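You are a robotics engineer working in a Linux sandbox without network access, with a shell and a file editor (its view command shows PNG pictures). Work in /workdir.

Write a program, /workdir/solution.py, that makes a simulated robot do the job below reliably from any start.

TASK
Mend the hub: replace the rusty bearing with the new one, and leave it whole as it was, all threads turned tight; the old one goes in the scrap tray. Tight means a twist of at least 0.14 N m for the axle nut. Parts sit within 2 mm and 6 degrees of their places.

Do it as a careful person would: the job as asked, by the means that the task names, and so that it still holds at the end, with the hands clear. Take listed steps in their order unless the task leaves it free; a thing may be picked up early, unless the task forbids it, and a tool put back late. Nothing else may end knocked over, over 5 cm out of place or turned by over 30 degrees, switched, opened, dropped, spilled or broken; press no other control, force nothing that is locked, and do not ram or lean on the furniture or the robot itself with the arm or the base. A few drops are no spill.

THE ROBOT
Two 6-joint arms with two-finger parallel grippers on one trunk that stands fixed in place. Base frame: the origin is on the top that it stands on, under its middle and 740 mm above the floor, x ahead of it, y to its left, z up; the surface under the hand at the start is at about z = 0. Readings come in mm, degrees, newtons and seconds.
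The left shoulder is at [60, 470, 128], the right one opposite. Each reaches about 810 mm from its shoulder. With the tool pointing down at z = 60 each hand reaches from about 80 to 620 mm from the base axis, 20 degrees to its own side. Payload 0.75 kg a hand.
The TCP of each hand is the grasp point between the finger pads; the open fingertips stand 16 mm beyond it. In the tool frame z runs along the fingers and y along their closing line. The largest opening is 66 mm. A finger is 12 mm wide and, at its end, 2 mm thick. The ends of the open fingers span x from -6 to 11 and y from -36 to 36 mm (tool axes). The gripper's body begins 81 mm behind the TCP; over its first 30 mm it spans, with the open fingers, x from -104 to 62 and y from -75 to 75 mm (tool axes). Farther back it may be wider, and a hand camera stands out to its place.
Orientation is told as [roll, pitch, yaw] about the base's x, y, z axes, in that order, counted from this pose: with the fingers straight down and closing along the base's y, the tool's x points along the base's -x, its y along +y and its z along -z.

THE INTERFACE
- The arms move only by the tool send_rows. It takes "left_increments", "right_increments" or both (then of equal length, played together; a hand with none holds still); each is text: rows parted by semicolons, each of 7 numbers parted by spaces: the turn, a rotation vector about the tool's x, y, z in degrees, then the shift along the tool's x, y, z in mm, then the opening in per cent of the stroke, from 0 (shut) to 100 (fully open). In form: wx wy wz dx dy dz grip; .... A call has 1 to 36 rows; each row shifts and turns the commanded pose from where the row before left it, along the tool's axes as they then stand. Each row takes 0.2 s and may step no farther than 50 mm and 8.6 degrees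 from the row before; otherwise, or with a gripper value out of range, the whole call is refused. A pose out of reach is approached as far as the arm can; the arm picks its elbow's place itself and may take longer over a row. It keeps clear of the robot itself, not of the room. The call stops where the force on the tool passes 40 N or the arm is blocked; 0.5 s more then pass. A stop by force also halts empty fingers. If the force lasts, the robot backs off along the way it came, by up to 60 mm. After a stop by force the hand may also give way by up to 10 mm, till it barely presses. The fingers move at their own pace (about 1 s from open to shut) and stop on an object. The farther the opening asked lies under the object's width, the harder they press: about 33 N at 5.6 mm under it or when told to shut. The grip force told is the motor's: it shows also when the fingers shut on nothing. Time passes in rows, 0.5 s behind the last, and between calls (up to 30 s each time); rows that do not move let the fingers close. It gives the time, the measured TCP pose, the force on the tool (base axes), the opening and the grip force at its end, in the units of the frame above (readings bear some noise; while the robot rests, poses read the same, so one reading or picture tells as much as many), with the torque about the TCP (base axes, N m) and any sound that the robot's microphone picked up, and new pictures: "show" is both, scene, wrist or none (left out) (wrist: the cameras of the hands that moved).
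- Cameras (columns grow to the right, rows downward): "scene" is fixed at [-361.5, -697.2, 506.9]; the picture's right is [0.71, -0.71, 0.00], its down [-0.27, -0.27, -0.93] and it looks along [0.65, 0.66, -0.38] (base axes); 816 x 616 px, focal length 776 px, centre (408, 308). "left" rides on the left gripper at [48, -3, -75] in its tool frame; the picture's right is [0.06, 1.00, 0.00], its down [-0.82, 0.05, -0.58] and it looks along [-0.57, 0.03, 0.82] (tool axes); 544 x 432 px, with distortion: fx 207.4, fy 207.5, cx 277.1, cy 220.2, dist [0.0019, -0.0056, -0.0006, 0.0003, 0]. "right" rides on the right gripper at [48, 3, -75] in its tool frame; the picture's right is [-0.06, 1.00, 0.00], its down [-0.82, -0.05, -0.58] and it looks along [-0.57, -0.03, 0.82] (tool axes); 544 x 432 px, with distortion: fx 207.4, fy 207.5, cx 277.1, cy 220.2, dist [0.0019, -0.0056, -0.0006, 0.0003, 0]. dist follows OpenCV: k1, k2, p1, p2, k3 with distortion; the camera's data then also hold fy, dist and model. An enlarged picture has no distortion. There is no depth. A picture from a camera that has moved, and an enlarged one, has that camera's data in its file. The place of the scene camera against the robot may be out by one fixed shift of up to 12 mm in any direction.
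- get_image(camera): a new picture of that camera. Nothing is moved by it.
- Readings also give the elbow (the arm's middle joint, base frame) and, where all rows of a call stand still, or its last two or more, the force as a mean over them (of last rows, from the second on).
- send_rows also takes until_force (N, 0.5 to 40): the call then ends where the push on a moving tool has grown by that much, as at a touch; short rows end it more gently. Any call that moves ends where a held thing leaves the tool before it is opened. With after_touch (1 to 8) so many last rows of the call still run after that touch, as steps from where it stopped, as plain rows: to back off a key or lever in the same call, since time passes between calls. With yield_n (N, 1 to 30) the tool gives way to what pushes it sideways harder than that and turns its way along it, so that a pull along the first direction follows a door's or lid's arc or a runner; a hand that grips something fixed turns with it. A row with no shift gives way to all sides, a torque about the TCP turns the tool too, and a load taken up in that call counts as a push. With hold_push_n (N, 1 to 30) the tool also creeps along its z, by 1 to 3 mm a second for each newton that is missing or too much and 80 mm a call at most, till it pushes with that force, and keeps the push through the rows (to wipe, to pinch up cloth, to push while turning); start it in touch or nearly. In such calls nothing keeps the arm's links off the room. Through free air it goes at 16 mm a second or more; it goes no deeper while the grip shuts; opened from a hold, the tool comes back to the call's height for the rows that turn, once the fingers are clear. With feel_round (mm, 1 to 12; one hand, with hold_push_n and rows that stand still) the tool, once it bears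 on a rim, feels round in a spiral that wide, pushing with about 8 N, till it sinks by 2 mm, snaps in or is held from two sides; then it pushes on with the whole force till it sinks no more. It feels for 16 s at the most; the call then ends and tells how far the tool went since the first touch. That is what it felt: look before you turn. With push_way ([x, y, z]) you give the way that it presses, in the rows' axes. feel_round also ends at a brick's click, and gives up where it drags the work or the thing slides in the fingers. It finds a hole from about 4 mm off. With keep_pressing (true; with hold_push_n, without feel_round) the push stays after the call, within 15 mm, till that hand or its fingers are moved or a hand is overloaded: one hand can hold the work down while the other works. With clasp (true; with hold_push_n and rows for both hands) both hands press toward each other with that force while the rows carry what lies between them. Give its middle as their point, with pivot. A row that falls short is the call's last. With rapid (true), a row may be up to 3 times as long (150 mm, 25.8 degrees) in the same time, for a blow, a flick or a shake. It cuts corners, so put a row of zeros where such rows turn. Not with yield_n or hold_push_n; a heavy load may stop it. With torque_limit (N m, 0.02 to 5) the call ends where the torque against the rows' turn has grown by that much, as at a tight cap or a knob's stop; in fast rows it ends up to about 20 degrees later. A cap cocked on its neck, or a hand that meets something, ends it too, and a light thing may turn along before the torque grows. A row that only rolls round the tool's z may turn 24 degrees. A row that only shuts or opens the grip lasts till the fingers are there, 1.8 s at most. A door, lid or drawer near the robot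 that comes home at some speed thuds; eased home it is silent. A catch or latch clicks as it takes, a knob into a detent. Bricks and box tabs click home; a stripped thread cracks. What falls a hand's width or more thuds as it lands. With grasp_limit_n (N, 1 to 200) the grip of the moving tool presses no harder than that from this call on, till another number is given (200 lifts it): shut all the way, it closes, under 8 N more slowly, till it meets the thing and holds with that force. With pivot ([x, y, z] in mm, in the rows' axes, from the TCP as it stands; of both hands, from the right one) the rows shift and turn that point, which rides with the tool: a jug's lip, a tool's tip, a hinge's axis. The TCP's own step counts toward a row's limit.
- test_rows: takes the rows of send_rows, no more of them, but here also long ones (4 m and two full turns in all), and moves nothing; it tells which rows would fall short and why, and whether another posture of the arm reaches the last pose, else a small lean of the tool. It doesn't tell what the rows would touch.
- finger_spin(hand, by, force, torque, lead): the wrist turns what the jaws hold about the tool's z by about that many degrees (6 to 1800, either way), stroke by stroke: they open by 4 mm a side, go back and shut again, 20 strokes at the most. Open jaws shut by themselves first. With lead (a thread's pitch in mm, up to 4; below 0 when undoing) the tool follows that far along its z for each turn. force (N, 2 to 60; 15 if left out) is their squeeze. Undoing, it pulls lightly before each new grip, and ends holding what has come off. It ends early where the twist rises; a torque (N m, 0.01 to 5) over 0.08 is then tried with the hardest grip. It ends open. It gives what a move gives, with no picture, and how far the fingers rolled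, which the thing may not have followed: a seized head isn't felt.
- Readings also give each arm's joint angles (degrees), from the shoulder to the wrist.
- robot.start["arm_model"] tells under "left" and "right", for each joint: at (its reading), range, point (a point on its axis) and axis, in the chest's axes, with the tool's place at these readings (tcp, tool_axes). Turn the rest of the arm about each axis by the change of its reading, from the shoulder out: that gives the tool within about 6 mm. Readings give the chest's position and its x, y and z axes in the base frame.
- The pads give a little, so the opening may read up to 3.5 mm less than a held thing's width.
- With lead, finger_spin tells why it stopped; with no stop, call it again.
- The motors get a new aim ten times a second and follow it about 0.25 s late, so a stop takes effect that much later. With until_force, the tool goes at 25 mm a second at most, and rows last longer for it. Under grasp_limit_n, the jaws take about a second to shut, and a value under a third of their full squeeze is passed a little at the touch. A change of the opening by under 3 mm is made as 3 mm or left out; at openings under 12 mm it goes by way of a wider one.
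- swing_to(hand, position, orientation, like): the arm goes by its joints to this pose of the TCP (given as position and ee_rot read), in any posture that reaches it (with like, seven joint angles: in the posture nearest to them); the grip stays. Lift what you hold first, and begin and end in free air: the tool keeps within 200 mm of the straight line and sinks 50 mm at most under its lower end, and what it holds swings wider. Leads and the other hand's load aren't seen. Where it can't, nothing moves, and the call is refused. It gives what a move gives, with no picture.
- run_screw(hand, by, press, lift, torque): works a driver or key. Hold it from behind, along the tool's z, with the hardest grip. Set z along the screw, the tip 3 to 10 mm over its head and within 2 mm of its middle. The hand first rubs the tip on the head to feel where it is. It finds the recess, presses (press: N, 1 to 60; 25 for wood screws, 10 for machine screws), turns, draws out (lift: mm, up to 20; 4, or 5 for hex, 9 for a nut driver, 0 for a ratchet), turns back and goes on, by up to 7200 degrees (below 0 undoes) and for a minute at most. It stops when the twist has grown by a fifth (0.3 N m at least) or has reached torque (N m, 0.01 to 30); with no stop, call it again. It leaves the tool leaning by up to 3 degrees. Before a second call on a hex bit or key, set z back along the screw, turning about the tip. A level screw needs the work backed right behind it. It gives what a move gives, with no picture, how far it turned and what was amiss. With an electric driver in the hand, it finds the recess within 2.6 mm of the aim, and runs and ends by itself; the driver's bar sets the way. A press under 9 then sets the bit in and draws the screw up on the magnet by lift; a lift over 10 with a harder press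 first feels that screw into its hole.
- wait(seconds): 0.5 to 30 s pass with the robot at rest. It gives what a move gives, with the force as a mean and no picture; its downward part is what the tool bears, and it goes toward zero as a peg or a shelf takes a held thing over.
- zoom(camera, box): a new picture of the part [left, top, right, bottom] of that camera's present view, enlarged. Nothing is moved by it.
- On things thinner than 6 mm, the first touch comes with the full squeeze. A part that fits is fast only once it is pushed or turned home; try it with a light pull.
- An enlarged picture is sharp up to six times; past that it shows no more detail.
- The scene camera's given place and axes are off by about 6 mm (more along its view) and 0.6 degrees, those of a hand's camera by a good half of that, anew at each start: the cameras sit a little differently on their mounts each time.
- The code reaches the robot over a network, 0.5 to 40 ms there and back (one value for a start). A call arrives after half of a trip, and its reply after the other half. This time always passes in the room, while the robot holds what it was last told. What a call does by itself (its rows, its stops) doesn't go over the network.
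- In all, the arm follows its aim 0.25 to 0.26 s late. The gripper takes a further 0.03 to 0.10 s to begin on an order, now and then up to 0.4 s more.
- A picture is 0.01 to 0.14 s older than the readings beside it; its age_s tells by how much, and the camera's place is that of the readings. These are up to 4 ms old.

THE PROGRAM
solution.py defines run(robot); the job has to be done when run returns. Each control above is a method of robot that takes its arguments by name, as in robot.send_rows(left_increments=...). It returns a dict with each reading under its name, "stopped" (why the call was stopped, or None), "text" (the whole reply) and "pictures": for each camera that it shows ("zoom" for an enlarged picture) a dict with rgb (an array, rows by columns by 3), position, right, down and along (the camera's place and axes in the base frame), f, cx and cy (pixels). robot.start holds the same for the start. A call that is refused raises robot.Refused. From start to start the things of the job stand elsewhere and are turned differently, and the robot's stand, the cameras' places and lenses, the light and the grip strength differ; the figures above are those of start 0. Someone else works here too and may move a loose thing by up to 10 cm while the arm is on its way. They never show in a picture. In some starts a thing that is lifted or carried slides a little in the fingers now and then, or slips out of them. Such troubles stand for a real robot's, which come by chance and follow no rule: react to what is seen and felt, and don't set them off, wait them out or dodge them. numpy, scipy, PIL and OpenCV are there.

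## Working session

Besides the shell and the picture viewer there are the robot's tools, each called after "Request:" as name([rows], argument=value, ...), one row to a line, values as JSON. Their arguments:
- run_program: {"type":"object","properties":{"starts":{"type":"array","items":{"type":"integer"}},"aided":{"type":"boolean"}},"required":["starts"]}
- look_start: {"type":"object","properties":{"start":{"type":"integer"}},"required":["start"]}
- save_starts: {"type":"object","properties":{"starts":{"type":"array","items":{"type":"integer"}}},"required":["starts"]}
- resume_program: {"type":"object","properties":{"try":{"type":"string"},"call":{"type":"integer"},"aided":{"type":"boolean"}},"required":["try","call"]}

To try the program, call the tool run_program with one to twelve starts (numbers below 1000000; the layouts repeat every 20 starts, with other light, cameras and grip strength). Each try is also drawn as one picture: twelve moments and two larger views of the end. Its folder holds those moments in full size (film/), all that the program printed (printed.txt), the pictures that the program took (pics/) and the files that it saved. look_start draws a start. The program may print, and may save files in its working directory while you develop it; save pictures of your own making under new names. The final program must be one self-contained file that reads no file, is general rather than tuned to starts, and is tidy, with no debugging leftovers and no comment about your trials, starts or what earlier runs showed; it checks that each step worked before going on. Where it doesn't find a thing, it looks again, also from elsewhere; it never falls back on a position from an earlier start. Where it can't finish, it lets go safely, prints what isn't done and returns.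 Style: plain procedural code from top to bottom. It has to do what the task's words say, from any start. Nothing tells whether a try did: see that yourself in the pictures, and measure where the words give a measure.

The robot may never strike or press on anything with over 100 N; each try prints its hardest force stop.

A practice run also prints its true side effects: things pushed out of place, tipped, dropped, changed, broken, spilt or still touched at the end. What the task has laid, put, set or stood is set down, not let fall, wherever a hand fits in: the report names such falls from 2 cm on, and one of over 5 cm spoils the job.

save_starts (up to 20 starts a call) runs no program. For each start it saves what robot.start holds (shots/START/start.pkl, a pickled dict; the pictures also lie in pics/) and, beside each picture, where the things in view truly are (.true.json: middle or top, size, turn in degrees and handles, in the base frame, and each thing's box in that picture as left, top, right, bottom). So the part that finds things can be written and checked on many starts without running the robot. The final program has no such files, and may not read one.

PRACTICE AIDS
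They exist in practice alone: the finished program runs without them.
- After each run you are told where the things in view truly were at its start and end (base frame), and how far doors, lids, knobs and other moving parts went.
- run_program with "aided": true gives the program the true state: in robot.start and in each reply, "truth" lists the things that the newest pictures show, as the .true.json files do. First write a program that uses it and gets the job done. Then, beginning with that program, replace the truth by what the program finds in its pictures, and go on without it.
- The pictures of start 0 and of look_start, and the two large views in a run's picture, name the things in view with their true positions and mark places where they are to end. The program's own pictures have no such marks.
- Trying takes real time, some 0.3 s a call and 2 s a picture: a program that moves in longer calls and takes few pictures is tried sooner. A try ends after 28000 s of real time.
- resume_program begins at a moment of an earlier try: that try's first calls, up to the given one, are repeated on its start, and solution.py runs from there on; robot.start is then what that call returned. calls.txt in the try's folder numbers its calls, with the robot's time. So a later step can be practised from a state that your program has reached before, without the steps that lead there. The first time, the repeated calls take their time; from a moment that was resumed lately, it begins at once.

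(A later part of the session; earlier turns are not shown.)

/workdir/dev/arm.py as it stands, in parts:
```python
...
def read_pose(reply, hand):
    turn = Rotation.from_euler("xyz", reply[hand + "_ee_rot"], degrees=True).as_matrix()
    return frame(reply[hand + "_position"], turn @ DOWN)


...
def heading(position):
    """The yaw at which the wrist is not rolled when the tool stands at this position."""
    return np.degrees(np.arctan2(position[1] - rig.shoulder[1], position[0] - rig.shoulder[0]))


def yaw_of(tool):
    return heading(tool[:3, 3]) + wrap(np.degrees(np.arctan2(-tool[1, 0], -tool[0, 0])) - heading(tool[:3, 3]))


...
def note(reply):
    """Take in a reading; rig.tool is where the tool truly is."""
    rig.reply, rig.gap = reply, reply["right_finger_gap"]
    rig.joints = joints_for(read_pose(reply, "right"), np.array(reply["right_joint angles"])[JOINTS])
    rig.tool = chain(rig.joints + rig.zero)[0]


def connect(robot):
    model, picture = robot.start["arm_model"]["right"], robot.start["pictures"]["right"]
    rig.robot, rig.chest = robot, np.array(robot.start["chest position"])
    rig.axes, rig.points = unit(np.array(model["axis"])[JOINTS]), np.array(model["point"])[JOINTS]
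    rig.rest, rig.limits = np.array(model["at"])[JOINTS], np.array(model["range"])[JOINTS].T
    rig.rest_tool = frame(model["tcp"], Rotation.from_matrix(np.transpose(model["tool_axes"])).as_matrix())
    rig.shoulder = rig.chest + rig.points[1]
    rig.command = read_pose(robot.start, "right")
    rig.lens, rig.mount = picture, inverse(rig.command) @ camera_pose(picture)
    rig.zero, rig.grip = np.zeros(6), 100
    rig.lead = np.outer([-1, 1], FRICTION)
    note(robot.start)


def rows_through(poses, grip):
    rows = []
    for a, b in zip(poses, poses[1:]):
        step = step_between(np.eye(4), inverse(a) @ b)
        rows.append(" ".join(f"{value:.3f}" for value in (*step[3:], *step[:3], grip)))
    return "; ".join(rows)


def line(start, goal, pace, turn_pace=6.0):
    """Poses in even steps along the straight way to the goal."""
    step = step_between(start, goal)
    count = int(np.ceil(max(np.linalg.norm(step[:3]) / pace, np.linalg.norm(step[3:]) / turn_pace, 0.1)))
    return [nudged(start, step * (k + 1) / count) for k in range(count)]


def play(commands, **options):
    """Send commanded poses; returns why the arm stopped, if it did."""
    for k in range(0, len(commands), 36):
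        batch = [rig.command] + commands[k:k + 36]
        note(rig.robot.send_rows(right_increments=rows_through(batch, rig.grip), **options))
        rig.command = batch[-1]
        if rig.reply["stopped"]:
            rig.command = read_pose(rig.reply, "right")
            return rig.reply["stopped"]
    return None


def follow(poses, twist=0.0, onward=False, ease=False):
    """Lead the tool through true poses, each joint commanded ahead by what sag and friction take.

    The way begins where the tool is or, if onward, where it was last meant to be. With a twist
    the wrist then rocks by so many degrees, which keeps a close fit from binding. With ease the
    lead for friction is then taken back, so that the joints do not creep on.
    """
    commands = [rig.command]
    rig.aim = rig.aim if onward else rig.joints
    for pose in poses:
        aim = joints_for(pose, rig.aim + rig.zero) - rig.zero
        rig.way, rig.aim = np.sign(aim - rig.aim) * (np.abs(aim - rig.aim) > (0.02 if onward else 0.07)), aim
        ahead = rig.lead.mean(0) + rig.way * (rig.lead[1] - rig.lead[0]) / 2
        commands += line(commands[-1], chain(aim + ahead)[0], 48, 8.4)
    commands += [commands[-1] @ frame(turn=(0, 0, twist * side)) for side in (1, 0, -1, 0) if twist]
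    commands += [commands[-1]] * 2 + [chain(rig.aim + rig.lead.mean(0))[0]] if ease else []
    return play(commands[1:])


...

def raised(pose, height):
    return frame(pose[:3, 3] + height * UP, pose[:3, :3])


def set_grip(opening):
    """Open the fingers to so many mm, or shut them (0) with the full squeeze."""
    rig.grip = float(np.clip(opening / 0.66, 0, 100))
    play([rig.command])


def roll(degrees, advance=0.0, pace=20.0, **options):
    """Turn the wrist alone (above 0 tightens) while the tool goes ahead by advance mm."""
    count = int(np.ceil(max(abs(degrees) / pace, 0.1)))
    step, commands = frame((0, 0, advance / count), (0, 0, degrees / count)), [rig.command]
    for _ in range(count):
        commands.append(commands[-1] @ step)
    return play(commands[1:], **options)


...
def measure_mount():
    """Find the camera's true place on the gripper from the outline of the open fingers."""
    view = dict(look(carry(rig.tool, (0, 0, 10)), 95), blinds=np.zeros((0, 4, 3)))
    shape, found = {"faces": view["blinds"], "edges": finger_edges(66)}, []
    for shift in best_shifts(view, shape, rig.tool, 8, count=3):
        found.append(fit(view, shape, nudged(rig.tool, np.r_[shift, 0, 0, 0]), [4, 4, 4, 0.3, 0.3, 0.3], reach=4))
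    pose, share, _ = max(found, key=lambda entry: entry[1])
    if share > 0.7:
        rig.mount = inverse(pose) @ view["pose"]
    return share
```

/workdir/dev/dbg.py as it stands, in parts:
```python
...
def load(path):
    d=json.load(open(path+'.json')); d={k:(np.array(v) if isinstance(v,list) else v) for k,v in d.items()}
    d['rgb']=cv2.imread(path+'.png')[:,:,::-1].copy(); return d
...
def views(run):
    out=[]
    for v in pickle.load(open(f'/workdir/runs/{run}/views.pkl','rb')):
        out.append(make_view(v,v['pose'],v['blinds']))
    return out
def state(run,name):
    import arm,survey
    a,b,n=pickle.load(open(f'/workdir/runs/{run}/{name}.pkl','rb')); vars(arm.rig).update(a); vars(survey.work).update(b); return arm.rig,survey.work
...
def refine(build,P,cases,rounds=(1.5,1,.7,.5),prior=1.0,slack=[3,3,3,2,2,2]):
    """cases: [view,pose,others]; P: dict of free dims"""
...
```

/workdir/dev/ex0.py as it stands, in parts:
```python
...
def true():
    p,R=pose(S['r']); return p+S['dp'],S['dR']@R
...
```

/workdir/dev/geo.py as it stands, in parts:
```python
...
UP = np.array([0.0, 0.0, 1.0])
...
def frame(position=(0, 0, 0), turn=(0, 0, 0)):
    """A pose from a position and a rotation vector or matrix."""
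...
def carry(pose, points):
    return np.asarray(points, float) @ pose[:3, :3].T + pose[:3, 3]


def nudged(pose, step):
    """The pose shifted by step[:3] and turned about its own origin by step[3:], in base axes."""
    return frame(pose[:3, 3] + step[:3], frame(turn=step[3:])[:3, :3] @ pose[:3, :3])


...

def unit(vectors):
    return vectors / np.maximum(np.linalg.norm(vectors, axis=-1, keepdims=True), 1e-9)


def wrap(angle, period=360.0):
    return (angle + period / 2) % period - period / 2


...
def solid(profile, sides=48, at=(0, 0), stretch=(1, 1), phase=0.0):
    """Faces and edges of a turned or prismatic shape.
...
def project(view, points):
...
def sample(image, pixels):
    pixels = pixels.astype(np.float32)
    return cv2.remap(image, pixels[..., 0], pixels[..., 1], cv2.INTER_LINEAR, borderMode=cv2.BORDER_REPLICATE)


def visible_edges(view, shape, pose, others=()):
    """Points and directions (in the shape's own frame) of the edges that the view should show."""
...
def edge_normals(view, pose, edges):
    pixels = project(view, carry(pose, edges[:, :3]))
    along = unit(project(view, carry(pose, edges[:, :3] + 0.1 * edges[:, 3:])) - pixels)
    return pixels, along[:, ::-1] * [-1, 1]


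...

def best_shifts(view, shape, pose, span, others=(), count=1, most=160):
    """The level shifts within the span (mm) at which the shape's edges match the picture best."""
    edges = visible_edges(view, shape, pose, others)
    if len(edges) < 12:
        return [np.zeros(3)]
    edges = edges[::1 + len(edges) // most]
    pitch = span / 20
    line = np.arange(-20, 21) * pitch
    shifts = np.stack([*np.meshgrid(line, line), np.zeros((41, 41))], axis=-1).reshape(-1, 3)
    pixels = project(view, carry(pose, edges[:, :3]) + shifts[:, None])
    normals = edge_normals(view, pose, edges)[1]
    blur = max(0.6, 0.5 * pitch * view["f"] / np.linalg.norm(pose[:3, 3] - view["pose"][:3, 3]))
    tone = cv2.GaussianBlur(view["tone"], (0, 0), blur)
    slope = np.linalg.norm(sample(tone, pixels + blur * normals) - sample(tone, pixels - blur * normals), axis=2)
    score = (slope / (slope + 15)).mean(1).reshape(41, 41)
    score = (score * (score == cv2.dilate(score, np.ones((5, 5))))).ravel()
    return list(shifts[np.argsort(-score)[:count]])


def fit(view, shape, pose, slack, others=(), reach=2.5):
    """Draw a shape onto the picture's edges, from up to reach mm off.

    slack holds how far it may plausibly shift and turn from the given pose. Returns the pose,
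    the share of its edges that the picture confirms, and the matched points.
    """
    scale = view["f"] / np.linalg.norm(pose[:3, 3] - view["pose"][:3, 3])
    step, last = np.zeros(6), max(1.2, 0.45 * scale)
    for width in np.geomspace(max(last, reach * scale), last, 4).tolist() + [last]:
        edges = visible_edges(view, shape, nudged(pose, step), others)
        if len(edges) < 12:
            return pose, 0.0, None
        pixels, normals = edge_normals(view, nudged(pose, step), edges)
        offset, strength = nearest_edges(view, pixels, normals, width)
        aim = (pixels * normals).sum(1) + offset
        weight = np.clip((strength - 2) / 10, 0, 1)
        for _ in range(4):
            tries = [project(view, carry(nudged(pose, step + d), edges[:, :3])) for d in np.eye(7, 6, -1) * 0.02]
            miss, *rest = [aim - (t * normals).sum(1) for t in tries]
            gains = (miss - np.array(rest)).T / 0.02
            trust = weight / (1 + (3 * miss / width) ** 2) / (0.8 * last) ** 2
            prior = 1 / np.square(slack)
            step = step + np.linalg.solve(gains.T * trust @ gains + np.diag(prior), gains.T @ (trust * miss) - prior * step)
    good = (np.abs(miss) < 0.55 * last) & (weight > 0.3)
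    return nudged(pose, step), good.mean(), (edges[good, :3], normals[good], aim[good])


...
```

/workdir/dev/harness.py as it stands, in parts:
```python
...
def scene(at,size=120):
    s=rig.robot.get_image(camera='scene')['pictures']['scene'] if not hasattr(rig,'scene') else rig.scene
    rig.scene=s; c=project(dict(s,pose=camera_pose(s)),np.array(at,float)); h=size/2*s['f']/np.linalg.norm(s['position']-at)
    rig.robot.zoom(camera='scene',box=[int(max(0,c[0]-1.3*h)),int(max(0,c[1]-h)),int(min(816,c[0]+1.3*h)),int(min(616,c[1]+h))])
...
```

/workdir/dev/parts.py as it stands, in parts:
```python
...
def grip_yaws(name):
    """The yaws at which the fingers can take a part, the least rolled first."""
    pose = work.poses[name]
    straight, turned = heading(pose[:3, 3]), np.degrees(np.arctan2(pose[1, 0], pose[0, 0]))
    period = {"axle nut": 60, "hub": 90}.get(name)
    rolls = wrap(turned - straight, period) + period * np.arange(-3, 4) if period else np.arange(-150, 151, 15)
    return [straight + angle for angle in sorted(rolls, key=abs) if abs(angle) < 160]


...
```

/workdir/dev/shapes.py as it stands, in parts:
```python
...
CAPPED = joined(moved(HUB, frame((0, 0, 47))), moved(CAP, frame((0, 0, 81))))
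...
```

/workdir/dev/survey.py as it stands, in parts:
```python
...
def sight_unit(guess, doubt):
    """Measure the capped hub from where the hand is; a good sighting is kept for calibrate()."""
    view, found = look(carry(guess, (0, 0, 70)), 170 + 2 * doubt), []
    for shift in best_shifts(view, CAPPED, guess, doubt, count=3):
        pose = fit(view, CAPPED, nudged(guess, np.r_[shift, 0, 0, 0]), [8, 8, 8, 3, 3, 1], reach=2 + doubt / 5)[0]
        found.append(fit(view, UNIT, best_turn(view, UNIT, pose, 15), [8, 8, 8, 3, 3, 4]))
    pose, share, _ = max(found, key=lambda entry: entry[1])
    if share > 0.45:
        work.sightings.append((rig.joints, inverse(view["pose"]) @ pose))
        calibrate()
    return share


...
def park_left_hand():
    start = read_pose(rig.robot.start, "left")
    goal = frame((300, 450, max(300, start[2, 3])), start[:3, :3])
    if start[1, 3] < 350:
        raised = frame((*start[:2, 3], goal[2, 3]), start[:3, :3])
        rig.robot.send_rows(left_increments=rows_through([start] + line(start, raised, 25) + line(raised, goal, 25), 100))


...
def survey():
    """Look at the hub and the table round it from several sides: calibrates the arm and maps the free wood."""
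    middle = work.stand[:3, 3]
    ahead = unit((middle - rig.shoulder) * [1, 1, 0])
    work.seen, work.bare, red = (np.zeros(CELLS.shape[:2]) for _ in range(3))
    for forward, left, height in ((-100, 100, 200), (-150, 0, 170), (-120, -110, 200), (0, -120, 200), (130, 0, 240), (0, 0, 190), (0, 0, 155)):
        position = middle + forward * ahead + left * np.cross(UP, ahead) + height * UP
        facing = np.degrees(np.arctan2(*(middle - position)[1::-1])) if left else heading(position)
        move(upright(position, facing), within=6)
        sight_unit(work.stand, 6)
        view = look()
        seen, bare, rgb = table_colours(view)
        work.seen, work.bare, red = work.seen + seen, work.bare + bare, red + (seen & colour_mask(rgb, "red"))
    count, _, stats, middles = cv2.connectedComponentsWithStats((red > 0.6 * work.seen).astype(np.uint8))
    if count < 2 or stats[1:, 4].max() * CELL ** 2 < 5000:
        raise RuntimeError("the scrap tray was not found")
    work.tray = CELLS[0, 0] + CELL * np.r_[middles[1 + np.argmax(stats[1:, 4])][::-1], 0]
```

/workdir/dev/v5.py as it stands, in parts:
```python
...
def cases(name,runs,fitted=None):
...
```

```bash
cd /workdir/dev; python - <<'EOF'
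from dbg import *
V=views('019_start15')
for k,t in V[-1]['truth'].items(): print(k,t['centre'],t.get('size'))
EOF
cat > v6.py <<'EOF'
from v5 import *
R=['019_start15','019_start20','019_start23','019_start29']
rig,work=state(R[0],'s0')
C=cases('new bearing',R)+cases('rusty bearing',R)
for c in C:
    if 35<c[1][2,3]<50: c[2]=[(SPINDLE,frame((*c[1][:2,3],0)))]
def b(P):
    g=P.get; h=g('h')
    return solid([(g('b'),.5,0),(g('b'),h-.5,1),(g('b2'),h,2),(g('t'),h,2),(g('t2'),g('z2'),1),(22.5,g('z1'),1),(22.5,g('z0'),1),(g('r0'),0,1),(g('b')+.5,0,1),(g('b'),.5,1),(g('b'),h-.5,0)])
refine(b,dict(h=15,b=12.9,b2=13.4,t=18.7,t2=19.8,z2=13.5,z1=2.5,z0=.8,r0=21.7),C,slack=[3,3,1,1,1,1])
print([float(round(c[1][2,3],1)) for c in C])
EOF
python v6.py
```

```text
new bearing [175.0, -150.0, 50.0] [45.0, 45.0, 15.0]
trailer hub [176.0, -149.0, 67.0] [132.0, 132.0, 40.0]
dust cap [307.0, -205.0, 19.0] [56.0, 56.0, 38.0]
fuse holder [270.0, 595.0, 10.0] [170.0, 106.0, 20.0]
scrap tray [205.0, 80.0, 14.0] [130.0, 100.0, 28.0]
leaflet [543.0, -41.0, 133.0] [420.0, 193.0, 265.0]
small bearing [175.0, -150.0, 87.0] [38.0, 38.0, 15.0]
thrust washer [175.0, -150.0, 96.0] [38.0, 38.0, 4.0]
axle nut [36.0, -167.0, 7.0] [27.0, 31.0, 13.0]
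rusty bearing [204.0, 73.0, 12.0] [45.0, 45.0, 15.0]
q=0.78 h=15.36 b=13.20 b2=13.39 t=18.76 t2=20.11 z2=13.33 z1=2.07 z0=2.14 r0=21.70
q=0.80 h=15.52 b=13.30 b2=13.43 t=18.78 t2=20.20 z2=13.35 z1=2.09 z0=1.66 r0=21.70
q=0.79 h=15.60 b=13.33 b2=13.46 t=18.75 t2=20.24 z2=13.37 z1=1.72 z0=2.04 r0=21.70
q=0.80 h=15.63 b=13.36 b2=13.49 t=18.74 t2=20.23 z2=13.51 z1=1.83 z0=1.96 r0=21.70
   sd h=0.10 b=0.03 b2=0.02 t=0.03 t2=0.06 z2=0.17 z1=0.16 z0=0.29 r0=1.00
[-0.7, -0.6, 20.0, 146.3, 40.6, -2.0, -0.4, 22.6, 147.6, 40.6, 40.8, 42.3, 114.4, 41.4, 42.1, 116.8, 41.6, 42.0, 40.7, 42.6, 117.2]
```

```bash
cd /workdir/dev; cp parts.py parts_old.py; python - <<'EOF'
import re
s=open('geo.py').read()
old=s[s.index('def best_shifts'):s.index('def fit(')]
new='''def best_shifts(view, shape, pose, span, others=(), count=1, plane=(0, 1)):
    """The pose shifted along two axes, by up to span mm, so that its edges match best: (score, pose) pairs."""
    edges = visible_edges(view, shape, pose, others)
    if len(edges) < 12:
        return [(0.0, pose)]
    edges = edges[::1 + len(edges) // 160]
    pitch = span / 20
    steps = np.arange(-20, 21) * pitch
    shifts = np.dstack(np.meshgrid(steps, steps)).reshape(-1, 2) @ np.eye(3)[list(plane)]
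    pixels = project(view, carry(pose, edges[:, :3]) + shifts[:, None])
    normals = edge_normals(view, pose, edges)[1]
    blur = max(0.6, 0.5 * pitch * view["f"] / np.linalg.norm(pose[:3, 3] - view["pose"][:3, 3]))
    tone = cv2.GaussianBlur(view["tone"], (0, 0), blur)
    slope = np.linalg.norm(sample(tone, pixels + blur * normals) - sample(tone, pixels - blur * normals), axis=2)
    score = (slope / (slope + 15)).mean(1).reshape(41, 41)
    score = (score * (score == cv2.dilate(score, np.ones((5, 5))))).ravel()
    return [(score[k], frame(shifts[k]) @ pose) for k in np.argsort(-score)[:count]]


'''
s=s.replace(old,new)
s=s.replace('''def unit(vectors):''','''def raised(pose, height):
    return frame(pose[:3, 3] + height * UP, pose[:3, :3])


def tilt_of(pose):
    return np.degrees(np.arccos(np.clip(pose[2, 2], -1, 1)))


def bearing_of(vector):
    return np.degrees(np.arctan2(vector[1], vector[0]))


def apart(a, b):
    """The level distance between two places."""
    return np.hypot(a[..., 0] - b[..., 0], a[..., 1] - b[..., 1])


def unit(vectors):'''.replace('bearing_of','azimuth'))
open('geo.py','w').write(s)

s=open('shapes.py').read()
s=re.sub(r'BEARING = .*','BEARING = solid([(13, 0.5, 0), (13.2, 15, 2), (18.65, 15, 2), (20.05, 13.1, 1), (22.35, 2, 1), (22.35, 1, 1), (21.6, 0, 1), (13.4, 0, 1), (13, 0.5, 1), (13.2, 15, 0)])',s)
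open('shapes.py','w').write(s)

s=open('arm.py').read()
s=s.replace('''def raised(pose, height):
    return frame(pose[:3, 3] + height * UP, pose[:3, :3])


''','')
s=s.replace("return np.degrees(np.arctan2(position[1] - rig.shoulder[1], position[0] - rig.shoulder[0]))","return azimuth(position[:2] - rig.shoulder[:2])")
s=s.replace("wrap(np.degrees(np.arctan2(-tool[1, 0], -tool[0, 0])) - heading(tool[:3, 3]))","wrap(azimuth(tool[:3, 1]) - 90 - heading(tool[:3, 3]))")
s=s.replace("rig.zero, rig.grip = np.zeros(6), 100","rig.zero, rig.grip, rig.load, rig.heard = np.zeros(6), 100, 0.0, \"\"")
old=s[s.index('def play('):s.index('def follow(')]
new='''def play(commands, **options):
    """Send commanded poses; returns why the arm stopped, if it did, and raises if a held part is lost."""
    for k in range(0, len(commands), 36):
        batch = [rig.command] + commands[k:k + 36]
        note(rig.robot.send_rows(right_increments=rows_through(batch, rig.grip), **options))
        stopped = rig.reply["stopped"]
        rig.command = read_pose(rig.reply, "right") if stopped else batch[-1]
        rig.heard += rig.reply["text"].partition("heard:")[2].partition("\\n")[0]
        if rig.load and (abs(rig.gap - rig.load) > 6 or "left the tool" in (stopped or "")):
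            rig.load = 0.0
            raise RuntimeError("it slipped out of the fingers")
        if stopped:
            return stopped
    return None


'''
s=s.replace(old,new)
s=s.replace("    rig.grip = float(np.clip(opening / 0.66, 0, 100))\n","    rig.grip, rig.load = float(np.clip(opening / 0.66, 0, 100)), 0.0\n")
s=s.replace('''    for shift in best_shifts(view, shape, rig.tool, 8, count=3):
        found.append(fit(view, shape, nudged(rig.tool, np.r_[shift, 0, 0, 0]), [4, 4, 4, 0.3, 0.3, 0.3], reach=4))''','''    for _, pose in best_shifts(view, shape, rig.tool, 8, count=3):
        found.append(fit(view, shape, pose, [4, 4, 4, 0.3, 0.3, 0.3], reach=4))''')
open('arm.py','w').write(s)

s=open('survey.py').read()
s=s.replace('''    for shift in best_shifts(view, CAPPED, guess, doubt, count=3):
        pose = fit(view, CAPPED, nudged(guess, np.r_[shift, 0, 0, 0]), [8, 8, 8, 3, 3, 1], reach=2 + doubt / 5)[0]''','''    for _, pose in best_shifts(view, CAPPED, guess, doubt, count=3):
        pose = fit(view, CAPPED, pose, [8, 8, 8, 3, 3, 1], reach=2 + doubt / 5)[0]''')
s=s.replace("np.degrees(np.arctan2(pose[1, 0], pose[0, 0]))","azimuth(pose[:, 0])").replace("np.degrees(np.arctan2(*(middle - position)[1::-1]))","azimuth(middle - position)")
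s=s.replace('''        raised = frame((*start[:2, 3], goal[2, 3]), start[:3, :3])
        rig.robot.send_rows(left_increments=rows_through([start] + line(start, raised, 25) + line(raised, goal, 25), 100))''','''        above = raised(start, goal[2, 3] - start[2, 3])
        rig.robot.send_rows(left_increments=rows_through([start] + line(start, above, 25) + line(above, goal, 25), 100))''')
open('survey.py','w').write(s)
EOF
python - <<'EOF'
import sys; sys.path.insert(0,'/workdir/dev')
from dbg import *
rig,work=state('019_start15','s0'); print(rig.limits, rig.shoulder, work.tray, work.stand[:3,3])
EOF
python - <<'EOF'
import json,glob
for s in range(20):
    f=sorted(glob.glob(f'/workdir/shots/{s}/pics/*scene.true.json'))[0]
    d=json.load(open(f)); d=d if isinstance(d,list) else d.get('things',d)
    o={}
    for t in d:
        if 'centre' in t: o[t['name']]=t
    print(s,*[(k[:5],[int(x) for x in o[k]['centre'][:2]],int(o[k]['yaw'])) for k in ('trailer hub','new bearing','scrap tray','leaflet') if k in o])
EOF
```

```text
[[-175. -104.    2. -175. -105. -175.]
 [ 175.   70.  178.  175.  126.  175.]] [  60. -470.  128.] [221.85  91.18   0.  ] [ 182.6  -152.17    0.  ]
0 ('trail', [175, -100], -90) ('new b', [134, -224], 44) ('scrap', [205, 130], -90) ('leafl', [533, -214], -90)
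1 ('trail', [125, -100], -90) ('new b', [13, -137], -58) ('leafl', [490, -62], -87)
2 ('trail', [175, -100], -90) ('new b', [140, -231], -54) ('leafl', [473, -102], -96)
3 ('trail', [175, -200], -90) ('new b', [62, -310], 178) ('leafl', [624, 780], -90)
4 ('trail', [175, -100], -90) ('new b', [79, -324], 51)
5 ('trail', [175, -100], -90) ('new b', [221, -214], -7) ('leafl', [434, -36], -100)
6 ('trail', [175, -100], -90) ('new b', [69, -329], 136) ('leafl', [540, -258], -69)
7 ('trail', [175, -200], -90) ('new b', [67, -114], -28) ('leafl', [527, -296], -100)
8 ('trail', [175, -100], -90) ('new b', [65, -155], 58) ('leafl', [459, -88], -73)
9 ('trail', [175, -100], -90) ('new b', [287, -80], -169) ('scrap', [205, 130], -90) ('leafl', [483, -208], -106)
10 ('trail', [175, -100], -90) ('new b', [186, -289], -83) ('leafl', [515, -175], -70)
11 ('trail', [175, -100], -90) ('new b', [278, -122], -124) ('scrap', [205, 130], -90) ('leafl', [470, -38], -99)
12 ('trail', [175, -200], -90) ('new b', [-8, -349], -22) ('leafl', [624, 780], -90)
13 ('trail', [175, -100], -90) ('new b', [204, -242], 25) ('scrap', [205, 130], -90) ('leafl', [428, -9], -81)
14 ('trail', [175, -100], -90) ('new b', [227, -293], 6) ('leafl', [428, -196], -81)
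15 ('trail', [175, -150], -90) ('new b', [225, -296], -104) ('leafl', [543, -41], -99)
16 ('trail', [175, -100], -90) ('new b', [148, -237], -134) ('leafl', [557, -70], -84)
17 ('trail', [175, -100], -90) ('new b', [131, -286], 129) ('leafl', [440, -48], -104)
18 ('trail', [175, -100], -90) ('new b', [27, -159], 94) ('leafl', [466, -230], -96)
19 ('trail', [175, -100], -90) ('new b', [68, -315], -148)
```

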